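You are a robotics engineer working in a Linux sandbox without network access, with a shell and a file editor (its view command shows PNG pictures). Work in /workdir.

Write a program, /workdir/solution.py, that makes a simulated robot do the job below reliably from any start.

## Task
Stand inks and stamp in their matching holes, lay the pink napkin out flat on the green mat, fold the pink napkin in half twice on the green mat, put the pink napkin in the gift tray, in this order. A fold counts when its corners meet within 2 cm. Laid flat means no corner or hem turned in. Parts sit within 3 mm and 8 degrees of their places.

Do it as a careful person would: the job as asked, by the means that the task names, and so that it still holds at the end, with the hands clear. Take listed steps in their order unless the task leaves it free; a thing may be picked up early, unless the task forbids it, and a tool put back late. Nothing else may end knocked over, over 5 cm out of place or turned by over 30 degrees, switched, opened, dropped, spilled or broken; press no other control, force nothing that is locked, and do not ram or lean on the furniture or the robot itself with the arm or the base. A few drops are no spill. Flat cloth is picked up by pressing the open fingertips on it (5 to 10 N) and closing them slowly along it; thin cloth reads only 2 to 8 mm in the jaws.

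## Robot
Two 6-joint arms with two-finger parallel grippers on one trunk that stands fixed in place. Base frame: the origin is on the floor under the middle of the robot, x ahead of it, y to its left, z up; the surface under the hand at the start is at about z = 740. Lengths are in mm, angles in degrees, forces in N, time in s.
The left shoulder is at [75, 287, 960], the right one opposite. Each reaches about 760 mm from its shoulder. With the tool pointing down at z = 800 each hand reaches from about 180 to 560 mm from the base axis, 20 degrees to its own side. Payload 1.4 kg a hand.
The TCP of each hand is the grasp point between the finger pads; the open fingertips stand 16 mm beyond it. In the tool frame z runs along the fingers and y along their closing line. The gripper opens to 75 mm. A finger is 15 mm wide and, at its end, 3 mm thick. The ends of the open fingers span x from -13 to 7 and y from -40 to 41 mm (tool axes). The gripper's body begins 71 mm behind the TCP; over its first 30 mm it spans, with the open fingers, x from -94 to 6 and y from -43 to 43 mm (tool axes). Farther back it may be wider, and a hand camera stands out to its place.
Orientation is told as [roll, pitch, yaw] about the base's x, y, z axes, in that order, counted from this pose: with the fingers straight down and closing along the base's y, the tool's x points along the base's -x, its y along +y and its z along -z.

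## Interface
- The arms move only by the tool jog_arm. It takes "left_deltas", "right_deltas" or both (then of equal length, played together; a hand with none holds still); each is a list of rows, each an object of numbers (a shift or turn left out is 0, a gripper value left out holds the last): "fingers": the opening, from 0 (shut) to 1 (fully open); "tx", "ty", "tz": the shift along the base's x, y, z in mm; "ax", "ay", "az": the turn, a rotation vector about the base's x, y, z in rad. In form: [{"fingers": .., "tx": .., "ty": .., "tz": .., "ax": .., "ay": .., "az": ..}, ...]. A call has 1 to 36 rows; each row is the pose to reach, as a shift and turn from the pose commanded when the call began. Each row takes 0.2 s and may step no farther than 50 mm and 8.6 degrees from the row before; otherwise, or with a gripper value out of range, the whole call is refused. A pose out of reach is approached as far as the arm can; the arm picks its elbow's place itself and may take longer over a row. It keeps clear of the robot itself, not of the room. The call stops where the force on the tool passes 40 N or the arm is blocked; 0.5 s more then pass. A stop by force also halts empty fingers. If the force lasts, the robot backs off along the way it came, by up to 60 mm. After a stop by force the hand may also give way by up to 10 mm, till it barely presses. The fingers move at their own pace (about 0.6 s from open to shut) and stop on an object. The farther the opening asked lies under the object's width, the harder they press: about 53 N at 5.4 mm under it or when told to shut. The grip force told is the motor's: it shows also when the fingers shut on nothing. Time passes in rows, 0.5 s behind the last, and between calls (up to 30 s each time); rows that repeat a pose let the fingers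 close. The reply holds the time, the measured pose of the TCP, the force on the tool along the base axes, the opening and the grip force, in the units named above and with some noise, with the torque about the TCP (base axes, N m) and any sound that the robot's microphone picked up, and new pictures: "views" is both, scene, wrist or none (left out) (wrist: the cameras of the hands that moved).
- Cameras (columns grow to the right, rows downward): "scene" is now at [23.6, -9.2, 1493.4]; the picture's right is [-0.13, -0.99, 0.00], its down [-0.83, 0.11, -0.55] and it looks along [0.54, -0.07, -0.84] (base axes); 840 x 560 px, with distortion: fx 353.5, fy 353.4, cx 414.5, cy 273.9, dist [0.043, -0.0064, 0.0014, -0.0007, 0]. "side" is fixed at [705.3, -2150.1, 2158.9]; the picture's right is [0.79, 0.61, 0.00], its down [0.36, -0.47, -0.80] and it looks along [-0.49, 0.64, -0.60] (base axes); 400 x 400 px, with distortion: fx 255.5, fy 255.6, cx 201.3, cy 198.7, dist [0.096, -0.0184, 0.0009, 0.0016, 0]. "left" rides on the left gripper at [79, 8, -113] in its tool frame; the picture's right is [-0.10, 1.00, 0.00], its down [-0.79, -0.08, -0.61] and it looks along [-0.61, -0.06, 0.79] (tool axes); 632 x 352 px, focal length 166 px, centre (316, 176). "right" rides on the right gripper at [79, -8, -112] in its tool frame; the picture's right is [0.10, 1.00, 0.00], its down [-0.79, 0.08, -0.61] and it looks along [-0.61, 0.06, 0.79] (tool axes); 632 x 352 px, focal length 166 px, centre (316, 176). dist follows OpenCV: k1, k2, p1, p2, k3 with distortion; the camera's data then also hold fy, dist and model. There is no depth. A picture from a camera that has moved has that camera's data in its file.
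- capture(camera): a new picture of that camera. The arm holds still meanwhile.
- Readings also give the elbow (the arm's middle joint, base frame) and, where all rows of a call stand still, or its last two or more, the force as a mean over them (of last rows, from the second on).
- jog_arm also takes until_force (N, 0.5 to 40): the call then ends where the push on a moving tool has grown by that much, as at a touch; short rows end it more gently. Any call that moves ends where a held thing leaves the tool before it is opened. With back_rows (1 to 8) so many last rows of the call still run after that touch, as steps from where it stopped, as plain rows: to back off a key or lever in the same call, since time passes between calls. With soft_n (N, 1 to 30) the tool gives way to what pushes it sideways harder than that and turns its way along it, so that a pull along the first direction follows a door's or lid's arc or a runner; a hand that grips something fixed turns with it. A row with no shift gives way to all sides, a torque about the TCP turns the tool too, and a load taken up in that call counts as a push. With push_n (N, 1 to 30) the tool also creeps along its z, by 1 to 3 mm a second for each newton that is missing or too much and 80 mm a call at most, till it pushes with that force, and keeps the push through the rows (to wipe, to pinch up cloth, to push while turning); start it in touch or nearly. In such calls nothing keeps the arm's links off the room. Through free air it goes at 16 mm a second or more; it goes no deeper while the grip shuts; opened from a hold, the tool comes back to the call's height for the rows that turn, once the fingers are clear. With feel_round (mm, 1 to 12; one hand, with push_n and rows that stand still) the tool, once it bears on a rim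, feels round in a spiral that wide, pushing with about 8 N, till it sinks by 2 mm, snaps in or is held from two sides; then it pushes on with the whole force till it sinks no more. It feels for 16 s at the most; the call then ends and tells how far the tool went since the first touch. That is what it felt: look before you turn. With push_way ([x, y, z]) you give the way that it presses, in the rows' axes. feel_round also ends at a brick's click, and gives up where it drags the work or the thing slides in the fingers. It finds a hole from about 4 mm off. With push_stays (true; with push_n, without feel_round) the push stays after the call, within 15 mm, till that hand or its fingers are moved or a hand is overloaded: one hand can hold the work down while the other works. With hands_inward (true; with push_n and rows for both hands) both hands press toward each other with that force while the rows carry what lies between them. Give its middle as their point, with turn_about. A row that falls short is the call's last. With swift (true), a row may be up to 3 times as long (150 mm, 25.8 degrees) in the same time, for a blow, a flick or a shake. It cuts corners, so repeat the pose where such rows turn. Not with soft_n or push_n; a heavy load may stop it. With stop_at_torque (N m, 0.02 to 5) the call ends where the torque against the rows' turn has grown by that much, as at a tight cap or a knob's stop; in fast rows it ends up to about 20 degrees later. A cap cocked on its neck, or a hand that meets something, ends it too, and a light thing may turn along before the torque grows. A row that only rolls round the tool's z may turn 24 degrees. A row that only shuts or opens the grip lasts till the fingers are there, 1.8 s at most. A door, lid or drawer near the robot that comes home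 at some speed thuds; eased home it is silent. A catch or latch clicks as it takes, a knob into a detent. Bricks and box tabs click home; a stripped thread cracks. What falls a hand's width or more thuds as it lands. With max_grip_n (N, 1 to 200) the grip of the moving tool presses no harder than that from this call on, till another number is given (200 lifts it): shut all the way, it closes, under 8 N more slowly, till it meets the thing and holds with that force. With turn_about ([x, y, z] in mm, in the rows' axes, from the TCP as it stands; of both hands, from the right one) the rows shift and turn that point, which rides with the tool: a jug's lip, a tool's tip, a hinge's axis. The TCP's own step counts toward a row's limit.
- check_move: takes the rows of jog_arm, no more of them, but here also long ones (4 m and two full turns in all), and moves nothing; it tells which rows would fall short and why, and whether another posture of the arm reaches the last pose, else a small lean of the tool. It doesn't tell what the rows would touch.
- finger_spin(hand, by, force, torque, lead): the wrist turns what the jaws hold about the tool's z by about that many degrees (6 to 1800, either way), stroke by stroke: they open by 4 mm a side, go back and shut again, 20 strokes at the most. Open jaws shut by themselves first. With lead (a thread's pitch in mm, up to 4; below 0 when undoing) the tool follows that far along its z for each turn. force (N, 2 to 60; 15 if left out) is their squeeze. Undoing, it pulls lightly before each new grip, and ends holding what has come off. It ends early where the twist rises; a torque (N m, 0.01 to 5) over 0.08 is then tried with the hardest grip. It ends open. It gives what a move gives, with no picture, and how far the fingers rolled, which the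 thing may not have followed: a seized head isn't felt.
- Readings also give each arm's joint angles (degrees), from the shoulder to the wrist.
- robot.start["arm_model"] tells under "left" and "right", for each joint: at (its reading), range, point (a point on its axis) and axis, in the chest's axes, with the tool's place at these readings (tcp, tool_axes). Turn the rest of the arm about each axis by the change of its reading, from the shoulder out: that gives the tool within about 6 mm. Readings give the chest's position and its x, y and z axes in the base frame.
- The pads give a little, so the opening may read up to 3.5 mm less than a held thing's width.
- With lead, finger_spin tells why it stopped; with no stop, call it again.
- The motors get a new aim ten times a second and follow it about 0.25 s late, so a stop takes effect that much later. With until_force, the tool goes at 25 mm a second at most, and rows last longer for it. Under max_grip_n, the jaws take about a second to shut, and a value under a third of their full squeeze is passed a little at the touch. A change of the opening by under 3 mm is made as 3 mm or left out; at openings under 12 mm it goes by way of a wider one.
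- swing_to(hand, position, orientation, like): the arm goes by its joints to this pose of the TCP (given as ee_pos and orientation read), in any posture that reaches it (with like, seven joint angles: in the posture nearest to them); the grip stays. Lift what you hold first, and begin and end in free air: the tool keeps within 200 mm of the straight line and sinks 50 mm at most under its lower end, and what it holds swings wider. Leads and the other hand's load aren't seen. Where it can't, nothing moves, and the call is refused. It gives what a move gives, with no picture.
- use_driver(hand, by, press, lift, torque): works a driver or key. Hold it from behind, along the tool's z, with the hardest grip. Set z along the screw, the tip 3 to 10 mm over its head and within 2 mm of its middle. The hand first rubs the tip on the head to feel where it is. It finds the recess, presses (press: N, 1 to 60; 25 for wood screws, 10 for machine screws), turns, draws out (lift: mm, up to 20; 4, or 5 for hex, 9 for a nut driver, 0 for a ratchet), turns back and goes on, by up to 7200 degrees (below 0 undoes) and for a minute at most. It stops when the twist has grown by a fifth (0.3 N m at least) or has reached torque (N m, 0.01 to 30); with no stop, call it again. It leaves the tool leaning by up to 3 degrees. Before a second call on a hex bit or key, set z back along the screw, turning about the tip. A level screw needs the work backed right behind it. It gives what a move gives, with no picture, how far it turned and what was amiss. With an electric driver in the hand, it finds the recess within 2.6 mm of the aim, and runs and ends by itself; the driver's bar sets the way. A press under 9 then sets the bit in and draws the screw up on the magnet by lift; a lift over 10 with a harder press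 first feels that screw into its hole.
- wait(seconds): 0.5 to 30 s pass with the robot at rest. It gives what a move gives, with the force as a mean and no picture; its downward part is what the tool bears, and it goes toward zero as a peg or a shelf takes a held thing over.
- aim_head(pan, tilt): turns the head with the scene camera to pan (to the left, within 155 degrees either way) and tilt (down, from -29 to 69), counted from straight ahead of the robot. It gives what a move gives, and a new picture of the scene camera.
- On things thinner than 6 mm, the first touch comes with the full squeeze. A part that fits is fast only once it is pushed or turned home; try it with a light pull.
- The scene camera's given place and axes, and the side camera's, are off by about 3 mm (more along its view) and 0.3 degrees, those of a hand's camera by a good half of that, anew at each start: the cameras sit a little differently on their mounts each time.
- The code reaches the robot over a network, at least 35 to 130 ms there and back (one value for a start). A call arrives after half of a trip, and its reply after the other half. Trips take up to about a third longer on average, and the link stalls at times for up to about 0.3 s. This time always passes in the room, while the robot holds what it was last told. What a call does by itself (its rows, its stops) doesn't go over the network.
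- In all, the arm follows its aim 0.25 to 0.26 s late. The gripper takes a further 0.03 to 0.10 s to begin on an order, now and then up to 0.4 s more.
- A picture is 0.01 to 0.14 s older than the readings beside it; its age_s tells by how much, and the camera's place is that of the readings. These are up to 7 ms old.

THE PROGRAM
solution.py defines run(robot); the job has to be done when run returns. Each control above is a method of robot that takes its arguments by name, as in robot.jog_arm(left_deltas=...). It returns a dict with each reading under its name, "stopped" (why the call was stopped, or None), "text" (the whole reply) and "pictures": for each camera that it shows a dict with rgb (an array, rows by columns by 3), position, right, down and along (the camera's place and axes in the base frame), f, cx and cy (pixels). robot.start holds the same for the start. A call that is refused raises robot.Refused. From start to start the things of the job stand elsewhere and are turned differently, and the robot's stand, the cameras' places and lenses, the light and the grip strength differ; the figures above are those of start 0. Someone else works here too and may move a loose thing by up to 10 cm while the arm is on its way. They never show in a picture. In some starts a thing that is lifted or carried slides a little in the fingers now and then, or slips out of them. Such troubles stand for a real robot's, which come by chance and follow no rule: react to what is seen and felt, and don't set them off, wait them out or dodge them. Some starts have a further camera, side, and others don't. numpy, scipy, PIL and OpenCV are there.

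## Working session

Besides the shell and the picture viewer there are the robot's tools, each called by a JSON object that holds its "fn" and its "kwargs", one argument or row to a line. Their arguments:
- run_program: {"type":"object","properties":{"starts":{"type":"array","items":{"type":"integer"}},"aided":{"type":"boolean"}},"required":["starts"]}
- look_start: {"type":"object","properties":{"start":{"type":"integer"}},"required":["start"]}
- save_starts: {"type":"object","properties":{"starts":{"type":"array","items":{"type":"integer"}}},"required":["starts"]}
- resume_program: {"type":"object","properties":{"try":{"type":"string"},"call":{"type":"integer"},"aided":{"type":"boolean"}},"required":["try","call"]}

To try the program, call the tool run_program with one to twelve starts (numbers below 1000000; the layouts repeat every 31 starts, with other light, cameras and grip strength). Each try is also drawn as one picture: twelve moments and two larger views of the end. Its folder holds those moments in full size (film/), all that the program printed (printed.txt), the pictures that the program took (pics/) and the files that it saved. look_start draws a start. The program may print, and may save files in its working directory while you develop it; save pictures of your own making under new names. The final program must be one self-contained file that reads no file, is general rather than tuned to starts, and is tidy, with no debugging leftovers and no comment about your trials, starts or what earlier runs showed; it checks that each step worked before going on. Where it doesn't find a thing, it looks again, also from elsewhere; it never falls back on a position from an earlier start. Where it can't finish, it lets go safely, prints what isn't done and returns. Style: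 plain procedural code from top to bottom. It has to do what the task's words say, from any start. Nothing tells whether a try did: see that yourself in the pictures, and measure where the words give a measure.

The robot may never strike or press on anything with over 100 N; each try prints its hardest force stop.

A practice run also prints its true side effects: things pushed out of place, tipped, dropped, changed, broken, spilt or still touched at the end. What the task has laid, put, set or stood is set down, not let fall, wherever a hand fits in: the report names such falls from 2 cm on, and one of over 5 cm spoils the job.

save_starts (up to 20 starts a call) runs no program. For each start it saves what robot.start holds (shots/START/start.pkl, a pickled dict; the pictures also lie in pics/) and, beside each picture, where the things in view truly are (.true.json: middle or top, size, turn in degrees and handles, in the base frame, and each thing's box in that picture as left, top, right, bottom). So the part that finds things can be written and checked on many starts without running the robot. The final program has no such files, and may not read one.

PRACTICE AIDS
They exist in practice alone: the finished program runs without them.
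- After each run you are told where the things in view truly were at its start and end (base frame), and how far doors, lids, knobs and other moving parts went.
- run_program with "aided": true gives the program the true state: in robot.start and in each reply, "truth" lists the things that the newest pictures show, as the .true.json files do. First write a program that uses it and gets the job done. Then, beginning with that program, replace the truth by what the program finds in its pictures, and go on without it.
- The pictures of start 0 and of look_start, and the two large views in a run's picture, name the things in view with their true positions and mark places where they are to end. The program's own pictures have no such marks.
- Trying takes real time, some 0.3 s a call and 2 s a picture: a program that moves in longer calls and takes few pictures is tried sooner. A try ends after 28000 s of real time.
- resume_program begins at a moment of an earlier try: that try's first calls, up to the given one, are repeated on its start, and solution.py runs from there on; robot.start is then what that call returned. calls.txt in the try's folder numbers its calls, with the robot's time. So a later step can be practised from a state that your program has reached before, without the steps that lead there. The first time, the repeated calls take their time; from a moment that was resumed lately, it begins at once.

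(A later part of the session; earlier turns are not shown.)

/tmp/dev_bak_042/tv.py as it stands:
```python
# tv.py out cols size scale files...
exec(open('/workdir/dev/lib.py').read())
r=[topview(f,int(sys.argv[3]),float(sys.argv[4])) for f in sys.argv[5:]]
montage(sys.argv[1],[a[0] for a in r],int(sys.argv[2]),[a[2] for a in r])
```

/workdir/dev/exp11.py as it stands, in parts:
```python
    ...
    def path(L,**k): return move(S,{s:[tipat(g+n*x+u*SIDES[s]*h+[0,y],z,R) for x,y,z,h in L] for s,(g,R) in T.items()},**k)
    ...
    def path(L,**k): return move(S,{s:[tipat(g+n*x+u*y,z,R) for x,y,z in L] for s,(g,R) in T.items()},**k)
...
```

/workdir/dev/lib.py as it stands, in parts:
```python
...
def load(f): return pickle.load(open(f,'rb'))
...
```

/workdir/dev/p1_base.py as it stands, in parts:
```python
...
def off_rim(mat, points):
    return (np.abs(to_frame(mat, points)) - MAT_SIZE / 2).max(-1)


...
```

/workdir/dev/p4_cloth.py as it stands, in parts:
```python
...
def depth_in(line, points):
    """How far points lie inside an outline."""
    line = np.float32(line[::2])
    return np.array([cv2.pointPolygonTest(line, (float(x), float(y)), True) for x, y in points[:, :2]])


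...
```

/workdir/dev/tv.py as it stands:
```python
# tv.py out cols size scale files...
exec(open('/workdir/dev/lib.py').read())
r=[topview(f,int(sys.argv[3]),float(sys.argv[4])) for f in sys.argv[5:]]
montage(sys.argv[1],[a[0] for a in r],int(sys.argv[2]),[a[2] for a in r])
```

```bash
cd /workdir; for d in runs/070_start*; do echo $d; grep -a 'RESULT' $d/printed.txt | sed 's/  */ /g' | awk '{printf "%s%s(%s,%s) ", $3, $5, $(NF-2), $NF}' | sed 's/]//g; s/0\.//g'; echo; done
```

```text
runs/070_start0
r495None(251,inf) r642open(303,inf) r1091open(660,inf) r1138open(686,inf) r1175open(679,inf) r1490open(630,inf) r1685open(876,38.5) r1797spread(976,7.9) r1825pull(989,6.5) r2168fold2(929,22.1) r2290spread(991,5.4) r2610fold2(432,inf) r2848open(452,inf) r3327open(287,inf) r3730open(648,inf) 
runs/070_start1
r535None(273,inf) r584open(283,inf) r1000open(340,inf) r1237open(407,inf) r1616open(365,inf) r1660open(367,inf) r2146open(630,inf) r2344open(798,inf) r2439spread(931,21.6) r2472pull(964,12.5) r2494pull(960,14.1) r2573spread(962,14.6) r2601pull(973,12.1) r2630pull(979,11.5) r2654pull(975,19) r2732spread(959,13.1) r2766pull(969,11.0) r2798pull(971,11.5) r2828pull(974,11.4) r2916spread(971,12.1) r2943pull(962,11.7) r2966pull(971,19) r2997pull(975,11.4) r3241open(711,inf) r3643open(703,inf) 
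runs/070_start12
r515None(299,inf) r761open(840,49.8) r845spread(1.005,6.8) r874pull(1.016,5.7) r958fold1(957,24.9) r1040spread(991,6.8) r1065pull(1.019,5.4) r1353fold2(268,inf) r1753open(414,inf) r2079open(774,inf) r2148spread(896,32.6) r2296spread(920,25.0) r2329pull(973,11.2) r2361pull(985,11.6) r2384pull(1.001,12) r2476spread(1.001,4.8) r2771fold2(348,inf) r3067open(287,inf) r3404open(882,46.7) r3503spread(966,15) r3544pull(1.004,4.0) r3867fold2(249,inf) 
runs/070_start16
r494None(282,inf) r640open(208,inf) r940open(898,31.7) r1033spread(985,5.8) r1064pull(1.004,4.8) r1132fold1(950,24.2) r1226spread(969,14.3) r1254pull(997,6.0) r1567fold2(143,inf) r1999open(801,62.2) r2079spread(927,25.0) r2107pull(981,21.1) r2128pull(986,22) r2211spread(989,18.5) r2248pull(993,22) r2274pull(998,21.1) r2354spread(987,26) r2387pull(997,19.9) r2414pull(1.000,23) r2480spread(983,22.1) r2512pull(1.001,19.0) r2533pull(1.007,19.4) r2821open(836,51.0) r2917spread(956,19.3) r2950pull(964,17.8) r2975pull(982,17.7) r3110spread(928,22.5) r3139pull(979,17.6) r3163pull(991,17.0) r3292spread(951,23.4) r3322pull(987,17.0) r3349pull(997,17.5) r3496spread(959,17.5) r3529pull(967,17.8) r3555pull(988,17.9) r3779open(798,inf) r3872spread(852,46.2) 
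runs/070_start17
r523None(227,inf) r1015open(570,inf) r1063open(568,inf) r1518open(592,inf) r1720open(864,42.5) r1853spread(873,39.6) r1895spread(853,45.7) r2289open(669,inf) r2347open(666,inf) r2716open(840,51) r2827spread(226,inf) r3246open(600,inf) r3472open(938,27.2) r3592spread(834,51.8) r3680spread(829,53.4) r3871open(924,23.7) 
runs/070_start18
r501None(285,inf) r561open(296,inf) r797open(455,inf) r842open(453,inf) r1060open(779,inf) r1104open(786,inf) r1482open(526,inf) r1491open(526,inf) r1793open(556,inf) r1909spread(980,9.4) r1943pull(990,9.3) r1965pull(999,8.1) r2204fold2(360,inf) r2479open(603,inf) r2515open(602,inf) r3064open(750,inf) r3551open(470,inf) r3849open(858,44.4) r3893spread(851,46.6) 
runs/070_start19
r618None(276,inf) r764open(268,inf) r1270open(334,inf) r1278open(333,inf) r1814open(621,inf) r2159open(686,inf) r2299spread(946,16.7) r2327pull(982,15.9) r2348pull(990,13.9) r2437spread(978,9.6) r2456pull(1.005,6.3) r2757fold2(289,inf) r3027open(880,43.6) r3073spread(858,45.7) r3154spread(969,9.5) r3192pull(980,7.8) r3217pull(989,7.6) r3308fold1(938,27.5) r3396spread(989,5.6) r3479fold1(927,31.3) r3569spread(987,7.1) r3595pull(971,11.2) r3621pull(987,9.2) r3650pull(996,9.4) r3724fold1(926,33.5) r3811spread(991,7.4) r3840pull(1.001,6.4) 
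runs/070_start3
r526None(243,inf) r751open(782,inf) r824spread(990,4.5) r1122fold2(242,inf) r1470open(918,31.6) r1558spread(929,22.2) r1598pull(975,19.2) r1618pull(992,18.2) r1721spread(952,19.2) r1752pull(975,18.3) r1780pull(975,17.8) r1846spread(950,19.2) r1872pull(980,18.0) r1900pull(977,17.8) r1950spread(951,23.3) r1974pull(983,23.9) r1995pull(977,18.6) r2028open(961,17.6) r2107spread(955,19.7) r2135pull(995,17.6) r2159pull(991,15.9) r2203spread(946,19.1) r2233pull(992,16.9) r2255pull(1.005,15.2) r2335spread(980,17.0) r2360pull(1.005,15.9) r2389pull(1.003,15.3) r2463spread(989,14.6) r2487pull(1.003,15.5) r2510pull(998,15.5) r2546open(984,14.7) r2554spread(984,14.8) r2573pull(1.003,15.6) r2595pull(1.002,15.1) r2702spread(982,16.1) r2727pull(1.006,15.0) r2755pull(1.006,15.1) r2843spread(950,16.6) r2861pull(1.003,14.5) r2889pull(1.003,15.0) r2976spread(987,15.9) r3001pull(1.006,15.6) r3026pull(1.006,15.1) r3069open(957,16.3) r3154spread(992,16.4) r3182pull(999,15.4) r3212pull(998,14.9) r3282spread(979,15.9) 
runs/070_start4
r525None(283,inf) r945open(888,35.0) r1042spread(991,8.6) r1080pull(995,5.8) r1351fold2(165,inf) r1719open(471,inf) r1726spread(471,inf) r1835spread(973,8.5) r1864pull(998,4.7) r2118fold2(150,inf) r2452open(931,21.5) r2553spread(951,16.3) r2585pull(982,17.8) r2615pull(991,17) r2645pull(991,7.9) r2702fold1(936,25.8) r2800spread(979,9.9) r2832pull(994,7.5) r3166fold2(424,inf) r3505open(390,inf) r3770open(680,inf) r3885spread(971,18.1) 
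runs/070_start5
r523None(338,inf) r890open(686,inf) r1018spread(924,26.4) r1050pull(946,22.3) r1075pull(953,21.2) r1136spread(922,24.4) r1169pull(943,27.6) r1193pull(955,28.0) r1295spread(960,19.7) r1318pull(975,28) r1342pull(988,18.8) r1423spread(933,28) r1456pull(983,14.7) r1487pull(994,8.1) r1808fold2(230,inf) r1936open(336,inf) r1987open(334,inf) r2465open(793,inf) r2511spread(773,inf) r2543spread(763,inf) r2608open(390,inf) r3091open(893,33.3) r3139spread(871,41) r3233spread(959,13.6) r3269pull(987,7.2) r3687fold2(184,inf) 
runs/070_start8
r575None(333,inf) r598open(333,inf) r839open(940,26.0) r907spread(906,32.8) r1035spread(836,51.1) r1322open(710,inf) r1411open(705,inf) r1570spread(998,11.2) r1596pull(999,12.3) r1623pull(1.012,15) r1647pull(1.005,11.7) r1677spread(986,11.9) r1701pull(1.010,11.8) r1726pull(1.005,11.4) r1753pull(1.018,11.2) r1839spread(992,15.2) r1866pull(1.010,8.8) r1896pull(1.018,9.0) r2159fold2(256,inf) r2291open(228,inf) r2568open(283,inf) r2725open(434,inf) r2833open(180,inf) r3159open(864,42.4) r3272spread(936,23.8) r3313pull(929,31.0) r3347pull(925,28.8) r3422spread(914,29.7) r3453pull(998,5.4) r3842fold2(273,inf) 
runs/070_start9
r503None(202,inf) r646open(243,inf) r702open(246,inf) r984open(702,inf) r1068open(419,inf) r1488open(434,inf) r1497open(435,inf) r1826open(756,inf) r1864open(781,inf) r1960spread(964,12.8) r1986pull(979,9.5) r2008pull(987,8.2) r2287fold2(261,inf) r2698open(786,inf) r2775spread(979,8.4) r2801pull(996,6.4) r2868fold1(931,24.9) r2943spread(989,8.5) r2970pull(1.003,6.6) r3047fold1(932,25.0) r3125spread(992,7.6) r3150pull(1.004,8.5) r3184pull(1.015,7.2) 
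```

```bash
cd /workdir; python3 dev/tv.py v.png 6 270 2.0 $(ls runs/070_start18/p*_head_{,kite,chord,open,spread}.pkl 2>/dev/null| sort | head -30); python3 dev/tv.py v2.png 6 270 2.0 $(ls runs/070_start17/p*_head_{,kite,chord,open,spread}.pkl 2>/dev/null| sort | head -30)
```

```text
(no output)
```

View /workdir/v.png

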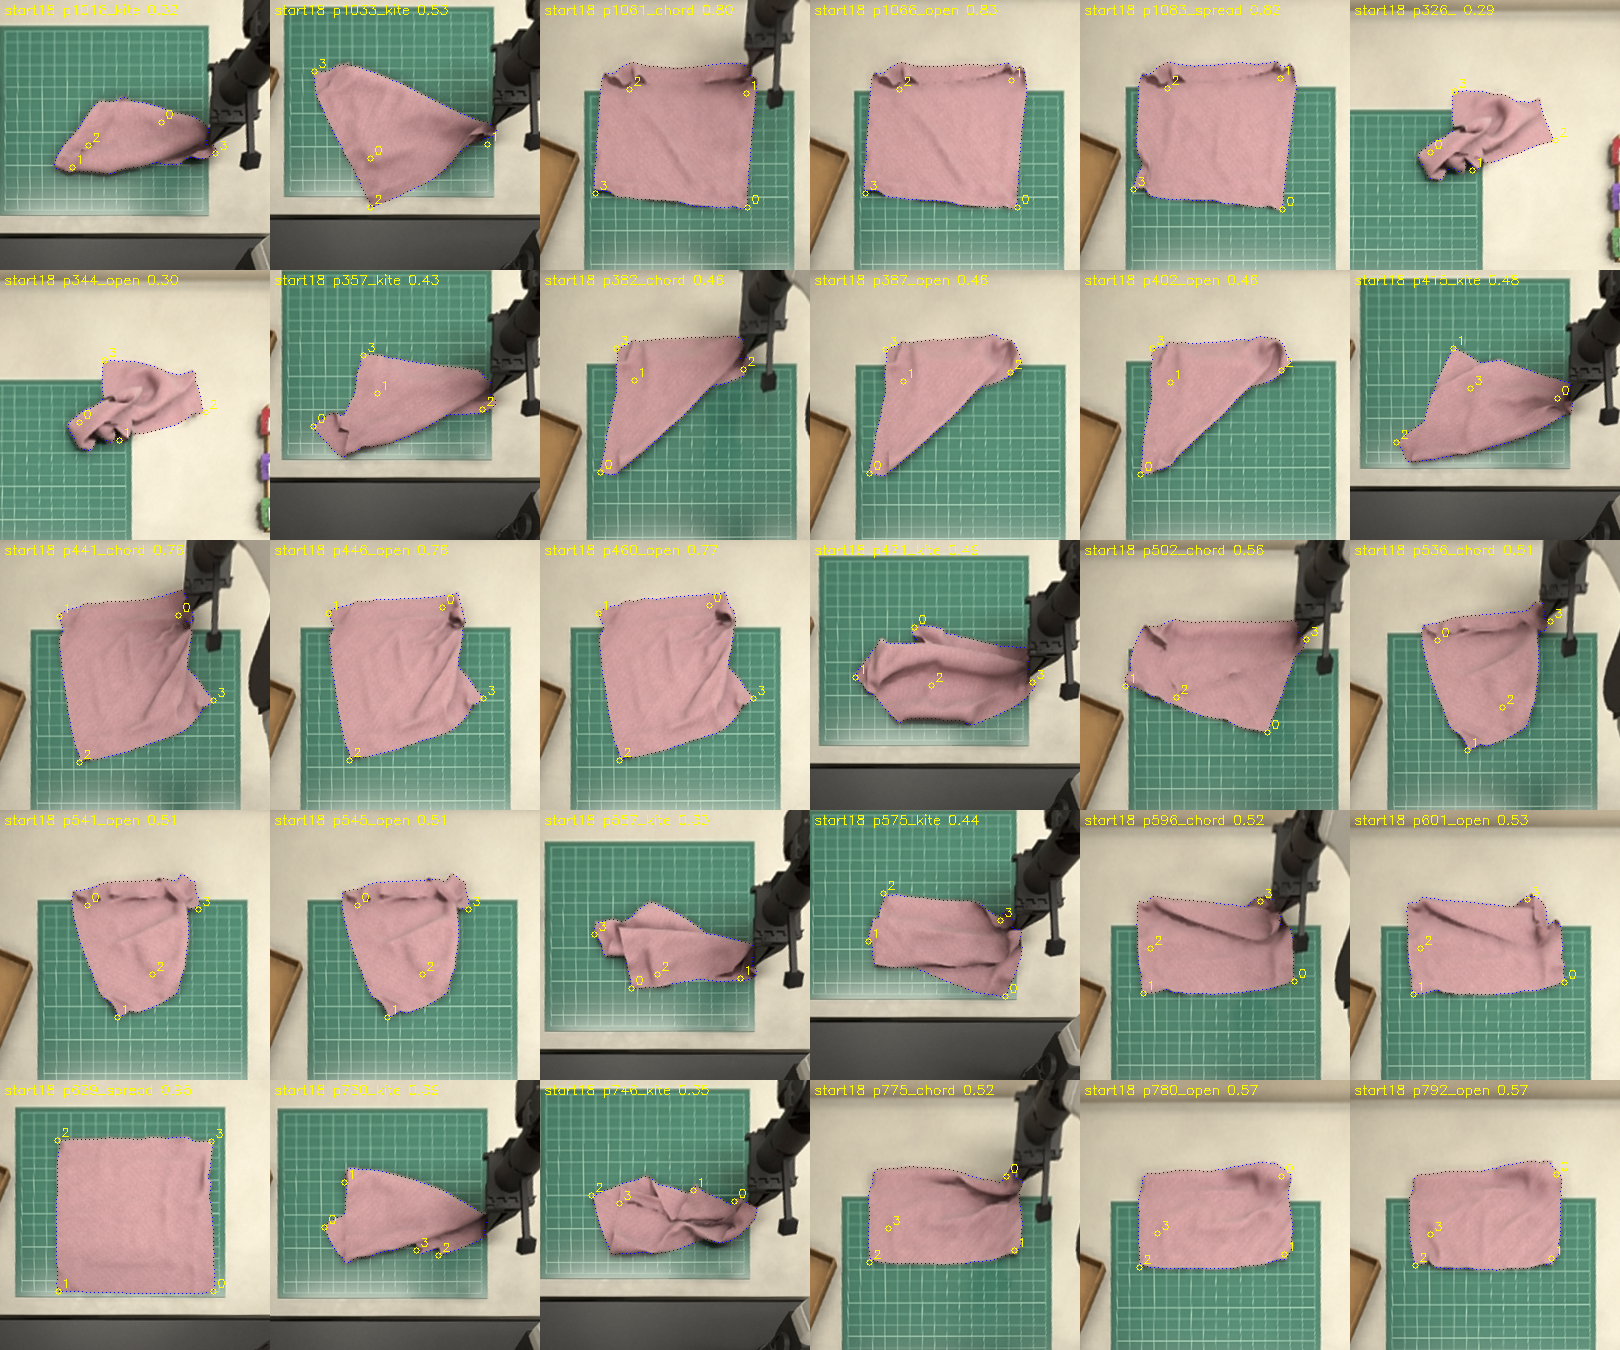

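View /workdir/v2.png

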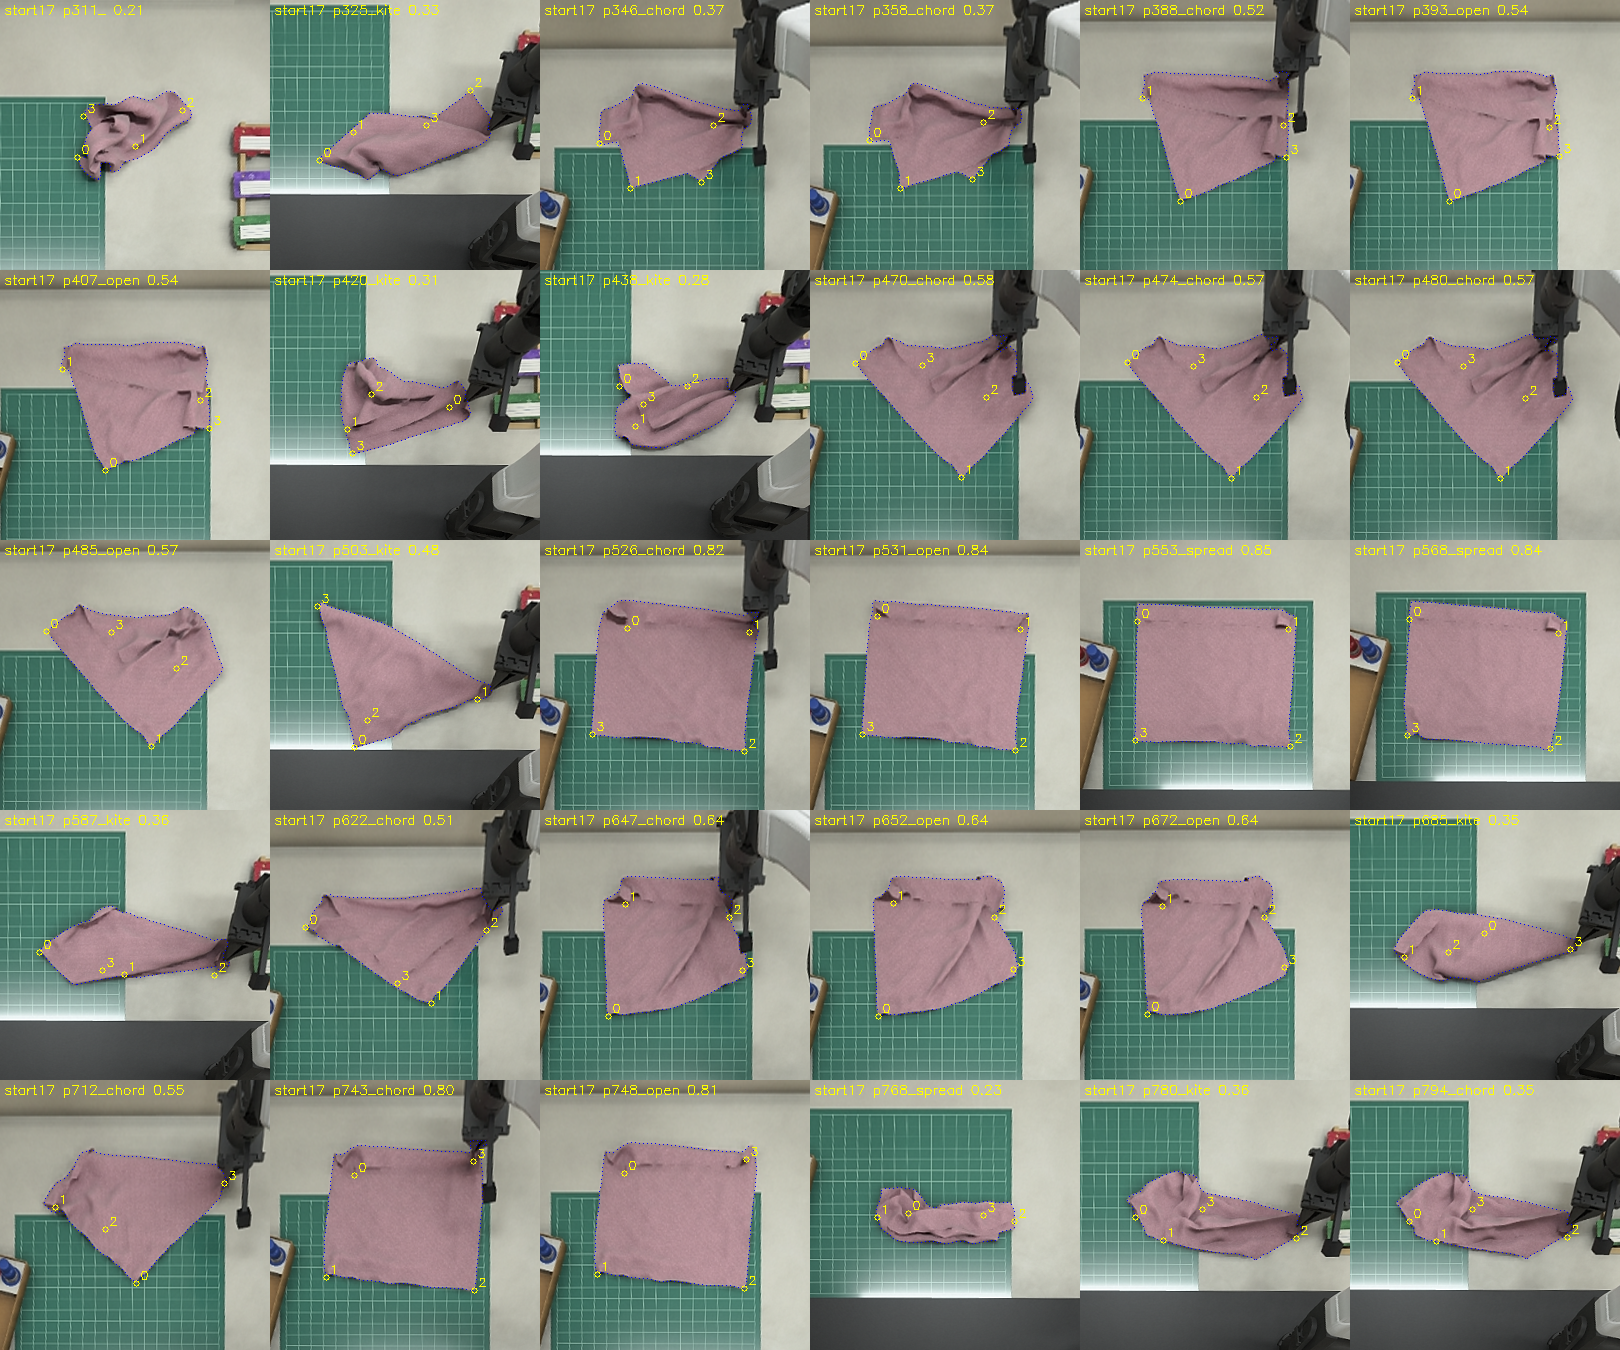

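```bash
cd /workdir; python3 dev/tv.py v.png 5 330 1.15 $(ls runs/070_start3/p*_head_{open,spread}.pkl | sort -V | sed -n '3,12p') $(ls runs/070_start16/p*_head_{open,spread}.pkl | sort -V | sed -n '5,14p'); grep -a -A1 'before brush' runs/070_start3/printed.txt | cut -c1-200 | head -40
```

```text
[394 586s r782] before brush [[549, -145, 1040], [558, 106, 1045], [582, 147, 806], [574, -137, 798]]
[396 591s r794] up run 388 wider 0 open 0.14 top 1074.0 [[694, -145, 1027], [701, 106, 1040], [719, 156, 806], [702, -135, 787]] 
--
[543 875s r1516] before brush [[532, -178, 867], [573, 9, 774], [536, 101, 1039], [545, -147, 1018]]
[545 880s r1528] up run 388 wider 0 open 0.16 top 1066.0 [[707, -205, 857], [705, 15, 768], [681, 101, 1030], [701, -152, 1003]] 
--
[590 971s r1675] before brush [[439, -124, 1045], [419, 84, 1018], [364, 140, 788], [415, -130, 810]]
[592 976s r1687] up run 363 wider 0 open 0.14 top 1063.0 [[300, -125, 1044], [282, 84, 1020], [245, 124, 788], [286, -137, 810]] 
--
[734 1241s r2073] before brush [[440, -126, 1018], [415, 84, 1029], [348, 127, 782], [406, -130, 810]]
[736 1246s r2082] up run 363 wider 0 open 0.15 top 1062.0 [[298, -126, 1023], [271, 82, 1025], [222, 120, 775], [274, -142, 814]] 
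--
[817 1389s r2292] before brush [[441, -136, 1032], [419, 91, 1034], [388, 134, 792], [397, -143, 813]]
[819 1394s r2303] up run 363 wider 0 open 0.16 top 1068.0 [[303, -134, 1030], [279, 93, 1036], [252, 137, 796], [263, -136, 815]] 
--
[861 1474s r2425] before brush [[443, -139, 1026], [425, 92, 1029], [386, 121, 774], [402, -146, 815]]
[863 1479s r2435] up run 363 wider 0 open 0.14 top 1061.0 [[303, -138, 1025], [286, 93, 1033], [248, 129, 782], [268, -147, 811]] 
--
[950 1656s r2660] before brush [[434, -144, 1049], [415, 98, 1030], [383, 164, 784], [420, -113, 770]]
[952 1661s r2671] up run 363 wider 0 open 0.1 top 1062.0 [[295, -143, 1052], [277, 101, 1033], [205, 149, 786], [299, -112, 776]] 
--
[995 1746s r2806] before brush [[441, -150, 1046], [404, 99, 1052], [384, 158, 817], [404, -124, 816]]
[997 1751s r2816] up run 363 wider 0 open 0.15 top 1065.0 [[299, -150, 1046], [259, 98, 1047], [223, 144, 815], [263, -133, 816]] 
--
[1040 1834s r2931] before brush [[441, -149, 1058], [415, 99, 1037], [378, 122, 787], [407, -148, 820]]
[1042 1838s r2943] up run 363 wider 0 open 0.14 top 1064.0 [[299, -150, 1055], [276, 96, 1031], [232, 124, 787], [258, -155, 821]] 
--
[1103 1953s r3114] before brush [[437, -141, 1029], [414, 104, 1035], [374, 127, 791], [406, -146, 817]]
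[1105 1958s r3124] up run 363 wider 0 open 0.14 top 1063.0 [[296, -142, 1028], [273, 104, 1034], [219, 124, 792], [264, -147, 818]] 
```

View /workdir/v.png

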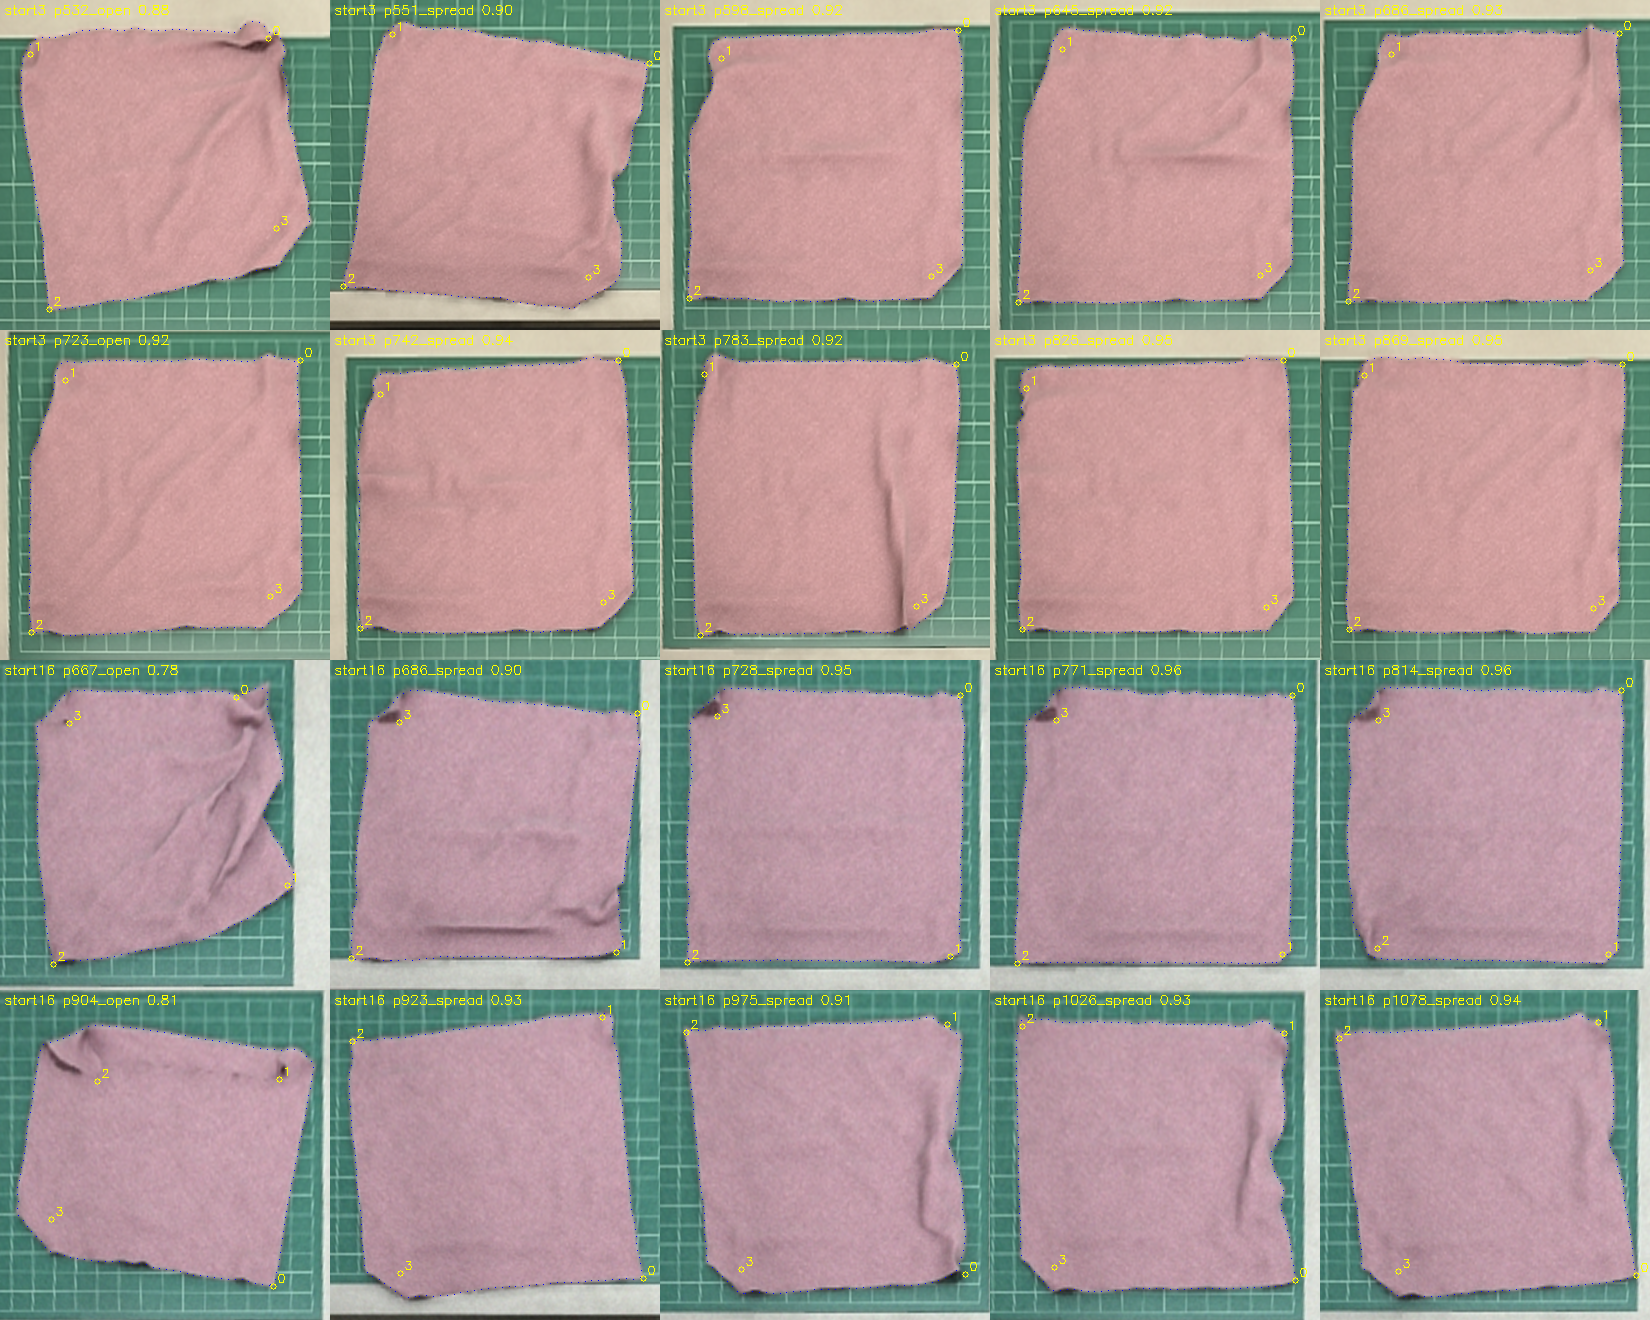

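```bash
cd /workdir; cat > dev/t29.py <<'E'
exec(open('/workdir/dev/lib.py').read())
for run in sys.argv[1:]:
  for f in sorted(glob.glob('runs/%s/p*_head_[ops]*.pkl'%run),key=lambda f:int(f.split('/p')[-1].split('_')[0])):
    pic,T,H,W,mat=load(f)
    if 'line' not in pic or T['pink napkin']['lies_open']<0.78: continue
    off=mat[:2]-T['green mat_top']['top'][:2];C=np.array(T['pink napkin']['own_corners']);C[:,:2]+=off
    print(f[5:],T['pink napkin']['lies_open'],'z',(C[:,2]-742).round(1),'depth',depth_in(pic['line'],C).round(),'rim',off_rim(mat,C).round())
E
python3 dev/t29.py 070_start16 070_start17 070_start1 | cut -c1-170 | sed 's/_head//; s/.pkl//; s/070_start//; s/  */ /g'
```

```text
16/p413_open 0.87 z [ 1. 1. 14. 4.] depth [-2. -4. 15. -3.] rim [-27. -67. -72. -19.]
16/p435_spread 0.96 z [1. 3. 1. 2.] depth [-2. -3. -4. -3.] rim [ -6. -71. -24. -1.]
16/p447_pull 0.98 z [1. 4. 1. 2.] depth [-4. -2. -4. -5.] rim [-43. -24. -9. -21.]
16/p498_spread 0.94 z [1. 3. 1. 3.] depth [-3. -3. -3. -5.] rim [ -9. -67. -19. -13.]
16/p510_pull 0.96 z [1. 5. 1. 6.] depth [-2. -3. -5. -4.] rim [-44. -21. -11. -27.]
16/p667_open 0.78 z [1. 1. 1. 7.] depth [ 2. 5. -3. 25.] rim [-49. -8. -24. -79.]
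16/p686_spread 0.9 z [ 1. 1. 1. 20.] depth [-4. -1. -2. 21.] rim [ -3. -6. 1. -109.]
16/p698_pull 0.95 z [ 1. 1. 1. 10.] depth [-5. -2. -3. 25.] rim [-23. -36. -45. -59.]
16/p710_pull 0.96 z [ 1. 1. 1. 12.] depth [-5. -1. -3. 25.] rim [-37. -32. -17. -85.]
16/p728_spread 0.95 z [ 1. 1. 2. 24.] depth [-5. 1. -3. 19.] rim [-23. -13. -6. -91.]
16/p740_pull 0.96 z [ 1. 1. 2. 12.] depth [-6. -2. -3. 25.] rim [-12. -34. -49. -53.]
16/p752_pull 0.97 z [ 1. 1. 2. 12.] depth [-5. -1. -3. 24.] rim [-34. -33. -17. -83.]
16/p771_spread 0.96 z [ 1. 1. 2. 21.] depth [-5. 4. -2. 20.] rim [-28. -12. -2. -99.]
16/p783_pull 0.96 z [ 1. 1. 2. 13.] depth [-5. -2. -2. 24.] rim [-13. -34. -49. -54.]
16/p795_pull 0.98 z [ 1. 1. 3. 13.] depth [-5. -1. -2. 24.] rim [-29. -27. -18. -85.]
16/p814_spread 0.96 z [ 1. 1. 1. 20.] depth [-5. 5. 11. 19.] rim [-26. -15. -21. -96.]
16/p826_pull 0.96 z [1. 1. 1. 9.] depth [-5. -2. -2. 26.] rim [-15. -36. -51. -56.]
16/p837_pull 0.98 z [ 1. 1. 1. 10.] depth [-5. -1. -1. 24.] rim [-38. -29. -15. -88.]
16/p904_open 0.81 z [4. 7. 1. 1.] depth [-4. 33. 61. 26.] rim [ -38. -50. -106. -107.]
16/p923_spread 0.93 z [ 2. 13. 6. 1.] depth [-4. 5. -1. 21.] rim [ -5. -75. -55. -11.]
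16/p935_pull 0.94 z [ 3. 13. 5. 1.] depth [-4. 6. -2. 20.] rim [-36. -19. -19. -83.]
16/p947_pull 0.95 z [ 2. 13. 5. 1.] depth [-4. 6. -2. 20.] rim [-19. -46. -51. -50.]
16/p975_spread 0.91 z [2. 1. 7. 1.] depth [-11. -4. -1. 21.] rim [-29. -49. -59. -48.]
16/p987_pull 0.95 z [10. 1. 6. 1.] depth [-4. -3. -3. 21.] rim [-29. -26. -19. -83.]
16/p999_pull 0.96 z [9. 8. 6. 1.] depth [-4. -1. -2. 22.] rim [-23. -44. -48. -51.]
16/p1026_spread 0.93 z [ 8. 7. 14. 1.] depth [-3. -2. 5. 20.] rim [-10. -23. -41. -61.]
16/p1038_pull 0.96 z [10. 7. 15. 1.] depth [-4. -1. 4. 21.] rim [-21. -27. -19. -82.]
16/p1050_pull 0.97 z [ 8. 9. 14. 1.] depth [-4. -1. 4. 21.] rim [-22. -38. -51. -51.]
16/p1078_spread 0.94 z [ 9. 7. 13. 1.] depth [-3. -1. 3. 23.] rim [ -2. -46. -68. -44.]
16/p1090_pull 0.95 z [10. 1. 10. 1.] depth [-4. -3. 1. 23.] rim [-24. -22. -12. -92.]
16/p1102_pull 0.96 z [ 8. 9. 10. 1.] depth [-4. -0. 1. 23.] rim [-24. -45. -45. -57.]
16/p1168_spread 0.82 z [7. 6. 0. 1.] depth [18. -4. 4. 29.] rim [-64. -47. -62. -90.]
17/p531_open 0.84 z [22. 18. 2. 1.] depth [11. 16. -4. -3.] rim [ 75. 49. -38. -75.]
17/p553_spread 0.85 z [9. 7. 1. 1.] depth [-0. 14. -2. -2.] rim [-43. -49. -46. -65.]
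17/p568_spread 0.84 z [9. 7. 1. 1.] depth [-1. 15. -2. -3.] rim [-55. -55. -67. -63.]
17/p748_open 0.81 z [6. 1. 4. 3.] depth [45. -5. -3. 16.] rim [ 38. -93. -32. 65.]
17/p888_open 0.9 z [22. 3. 1. -2.] depth [38. -4. -4. 6.] rim [ 74. 19. -140. 82.]
17/p906_spread 0.8 z [6. 1. 1. 1.] depth [-2. 2. -3. 1.] rim [-52. -62. -65. -7.]
17/p927_spread 0.81 z [5. 1. 1. 1.] depth [-2. -4. -3. 2.] rim [-54. -53. -51. -23.]
17/p962_open 0.9 z [10. 6. -1. 4.] depth [-2. -5. 23. -0.] rim [-111. -19. 75. 108.]
1/p697_spread 0.91 z [ 1. 10. 14. 4.] depth [-2. 15. 1. -1.] rim [-13. -64. -68. -18.]
1/p709_pull 0.94 z [ 1. 10. 12. 3.] depth [-3. 15. 2. -1.] rim [-43. -52. -34. -43.]
1/p720_pull 0.93 z [ 1. 10. 11. 4.] depth [-3. 15. 1. -2.] rim [-21. -72. -57. -24.]
1/p744_spread 0.94 z [ 1. 10. 14. 5.] depth [-4. 14. 2. -1.] rim [-25. -65. -63. -21.]
1/p756_pull 0.95 z [ 1. 10. 11. 5.] depth [-4. 16. 2. -3.] rim [-55. -42. -31. -47.]
1/p767_pull 0.95 z [ 1. 10. 12. 5.] depth [-3. 15. 1. -1.] rim [-27. -65. -50. -27.]
1/p779_pull 0.95 z [ 1. 11. 11. 5.] depth [-3. 15. 2. -2.] rim [-49. -47. -24. -46.]
1/p798_spread 0.93 z [ 1. 9. 13. 7.] depth [-2. 13. 1. -2.] rim [-21. -66. -63. -15.]
1/p810_pull 0.94 z [ 1. 10. 11. 6.] depth [-2. 14. 1. -2.] rim [-51. -46. -25. -47.]
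1/p822_pull 0.94 z [ 1. 10. 11. 7.] depth [-2. 14. 2. -2.] rim [-23. -69. -54. -24.]
1/p834_pull 0.95 z [ 1. 10. 12. 6.] depth [-2. 14. 2. -2.] rim [-56. -40. -28. -48.]
1/p855_spread 0.94 z [ 1. 11. 13. 7.] depth [-2. 13. 2. -2.] rim [-20. -48. -61. -19.]
1/p867_pull 0.93 z [ 1. 11. 11. 5.] depth [-3. 14. 2. -3.] rim [-52. -45. -28. -49.]
1/p878_pull 0.94 z [ 2. 11. 12. 7.] depth [-3. 14. 1. -4.] rim [-25. -64. -48. -30.]
1/p890_pull 0.95 z [ 2. 11. 12. 5.] depth [-2. 14. 2. -3.] rim [-55. -39. -20. -48.]
```

```bash
cd /workdir; cat > dev/t30.py <<'E'
exec(open('/workdir/dev/lib.py').read())
import re,os
for d in sorted(glob.glob('runs/*_start*')):
  if not os.path.exists(d+'/calls.txt'): continue
  out=[]
  for f in sorted(glob.glob(d+'/p*_head_*.pkl'),key=lambda f:int(f.split('/p')[-1].split('_')[0])):
    if 'survey' in f or 'pull' in f: continue
    try: pic,T,H,W,mat=load(f)
    except Exception: continue
    if pic.get('line') is None or 'pink napkin' not in T or T['pink napkin']['lies_open']<0.8: continue
    off=mat[:2]-T['green mat_top']['top'][:2];C=np.array(T['pink napkin']['own_corners']);C[:,:2]+=off
    D=depth_in(pic['line'],C);n=int(f.split('/p')[-1].split('_')[0])
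    if D.max()>14 and n<600: out.append('%d%s:%s'%(n,f.split('_')[-1][:1],','.join('%d/%d'%(a,b) for a,b in zip(D,C[:,2]-742) if a>14)))
  if out: print(d[5:],' '.join(out[:7]))
E
python3 dev/t30.py | cut -c1-200; head -5 runs/070_start3/calls.txt | cut -c1-200
```

```text
023_start7 408s:33/-1
024_start11 396c:16/18,22/5 402o:15/19,35/1
024_start16 444c:35/1 449o:50/1
024_start7 488s:27/2 539s:28/2 589s:24/2
053_start18 408s:22/-2
070_start0 545c:27/18 550o:25/20
070_start16 413o:15/14
070_start17 526c:53/27,15/11 531o:16/18 553s:14/7 568s:15/7
070_start3 527c:26/1 532o:26/1 551s:20/2 598s:14/0,17/2
070_start5 411s:52/5 456s:52/3
070_start8 404c:20/10 409o:39/6 430s:40/4 455s:15/1 562s:14/1
1 2.2 s jog_arm
2 3.3 s aim_head
3 6.4 s jog_arm
4 7.2 s jog_arm
5 9.9 s jog_arm
```

```bash
cd /workdir; python3 dev/tv.py v.png 5 300 1.3 runs/070_start8/p{409_head_open,430_head_spread,455_head_spread,562_head_spread}.pkl runs/070_start5/p{411,456}_head_spread.pkl runs/053_start18/p408_head_s*.pkl runs/070_start1/p{697,855}_head_spread.pkl runs/070_start17/p568_head_spread.pkl
```

```text
(no output)
```

View /workdir/v.png

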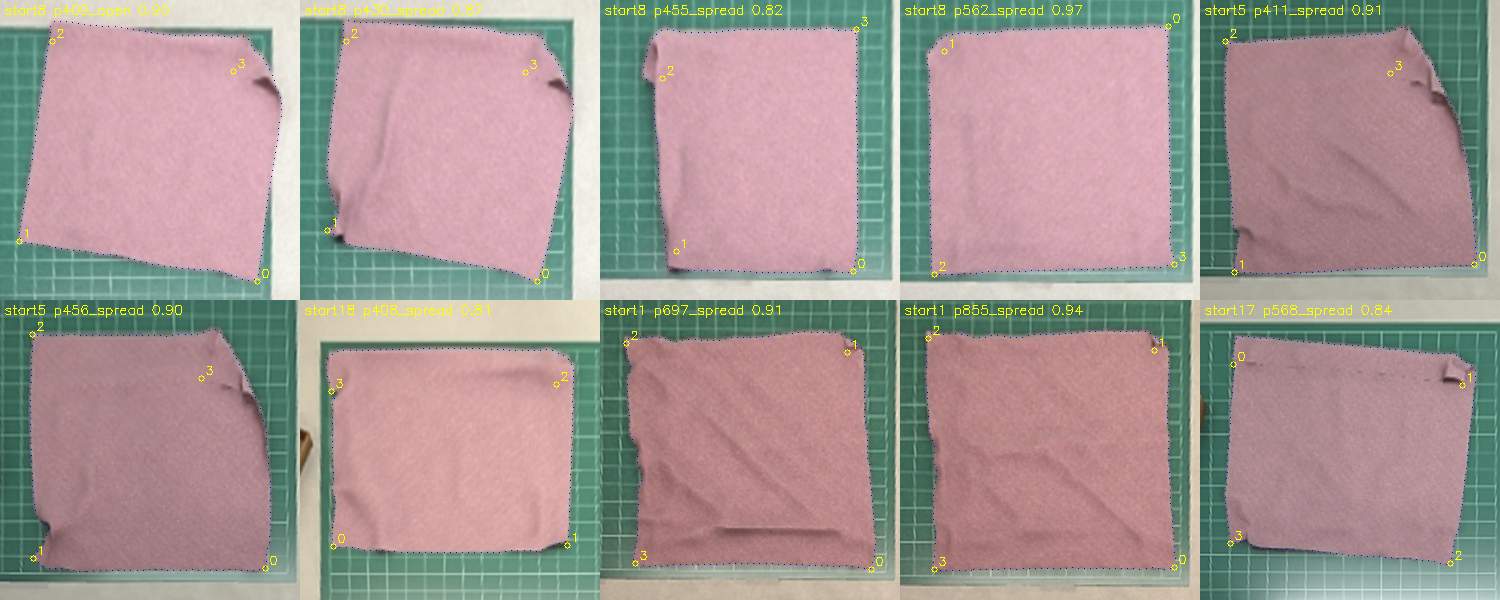

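```bash
cd /workdir; cat runs/070_start*/printed.txt | grep -a -E '^(NOTE|stopped|refused)' | sed -E 's/NOTE [0-9]+//; s/[0-9]+(\.[0-9]+)?/N/g' | cut -c1-150 | sort | uniq -c | sort -rn | head -14; grep -a -B2 -A1 "body" runs/070_start3/printed.txt | cut -c1-220 | sed -n 1,14p;  echo; grep -a -h ' pinch ' runs/070_start1[78]/printed.txt | sed 's/  */ /g' | cut -c1-170 | awk '/\[0\.[0-9]|, 0\.[0-9]|\[[0-9][0-9]\.|, [0-9][0-9]\.[0-9]\]/' | head -20
```

```text
     69  ["left hand out of reach, approached as far as the arm can: row N (row N: the arm would meet the robot's body; short by N mm and N degrees)"]
     52 refused: it found no way there; nothing moved
     32 stopped: stopped in row N (left hand): the held thing left the tool; the commanded pose is now the measured one
     27  ['left hand out of reach, approached as far as the arm can: row N (row N: the arm would meet the other arm; short by N mm and N degrees)']
     26 stopped: stopped in row N (right hand): the held thing left the tool; the commanded pose is now the measured one
     11 stopped: stopped in row N (left hand): the force on the tool passed its limit at N N (the readings are from after the stop); the commanded pose is now
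      7  ['right hand out of reach, approached as far as the arm can: row N (row N: the arm would meet the other arm; short by N mm and N degrees)']
      6  ["right hand out of reach, approached as far as the arm can: row N (row N: the arm can't take that pose from this posture; short by N mm and N degree
      3 stopped: stopped in row N (right hand): the force on the tool passed its limit at N N (the readings are from after the stop); the commanded pose is no
      3  ['right hand out of reach, approached as far as the arm can: row N (row N: joint N at its end (N is at the shoulder); short by N mm and N degrees)']
      3  ['left hand out of reach, approached as far as the arm can: row N (row N: joint N at its end (N is at the shoulder); short by N mm and N degrees)']
      3  ["left hand out of reach, approached as far as the arm can: row N (row N: the arm would meet the robot's body; short by N mm and N degrees)", "right 
      2 stopped: stopped in row N (right hand): the arm was blocked; the commanded pose is now the measured one
      2  ['right hand out of reach, approached as far as the arm can: row N (row N: the arm is stretched; short by N mm and N degrees)']

[353 562s r801] pinch [('l', [514, 84, -25, 6])] [[[1, 0]]] [0.0]
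[402 655s r1053] pinch [('r', [432, 35, 46, 9])] [[[-3, 0]]] [0.0]
[563 981s r1881] pinch [('l', [291, 161, -2, 3]), ('r', [282, -84, -2, 0])] [[[0, 0], [0, 1]]] [1.6, 0.0]
[667 1171s r2338] pinch [('r', [425, 105, 52, 18])] [[[-6, 4]], [[0, 3]], [[1, 1]]] [0.0]
[789 1408s r2937] pinch [('l', [316, -71, -57, 3])] [[[-1, 0]]] [0.7]
[922 1675s r3667] pinch [('l', [260, 140, 1, -6]), ('r', [266, -65, 1, -6])] [[[5, 0], [8, 3]], [[-3, 3], [-2, -3]], [[1, -1], [2, 1]]] [1.8, 0.0]
[338 501s r549] pinch [('r', [570, -417, -17, 12])] [[[-6, 0]], [[-1, 0]]] [0.0]
[397 616s r832] pinch [('r', [422, 53, 49, 9])] [[[2, -1]]] [0.0]
[455 722s r1092] pinch [('r', [662, -177, 9, 33])] [[[-4, -1]]] [0.0]
[787 1326s r2509] pinch [('r', [511, 23, 39, 21])] [[[-2, -2]]] [0.0]
[834 1429s r2744] pinch [('l', [406, -34, -45, 3])] [[[-6, 0]], [[0, -3]], [[2, -1]]] [0.0]
[1078 1857s r3884] pinch [('l', [429, 56, -7, 3]), ('r', [398, -185, -7, 3])] [[[-2, 1], [-3, 0]]] [1.6, 0.0]
```

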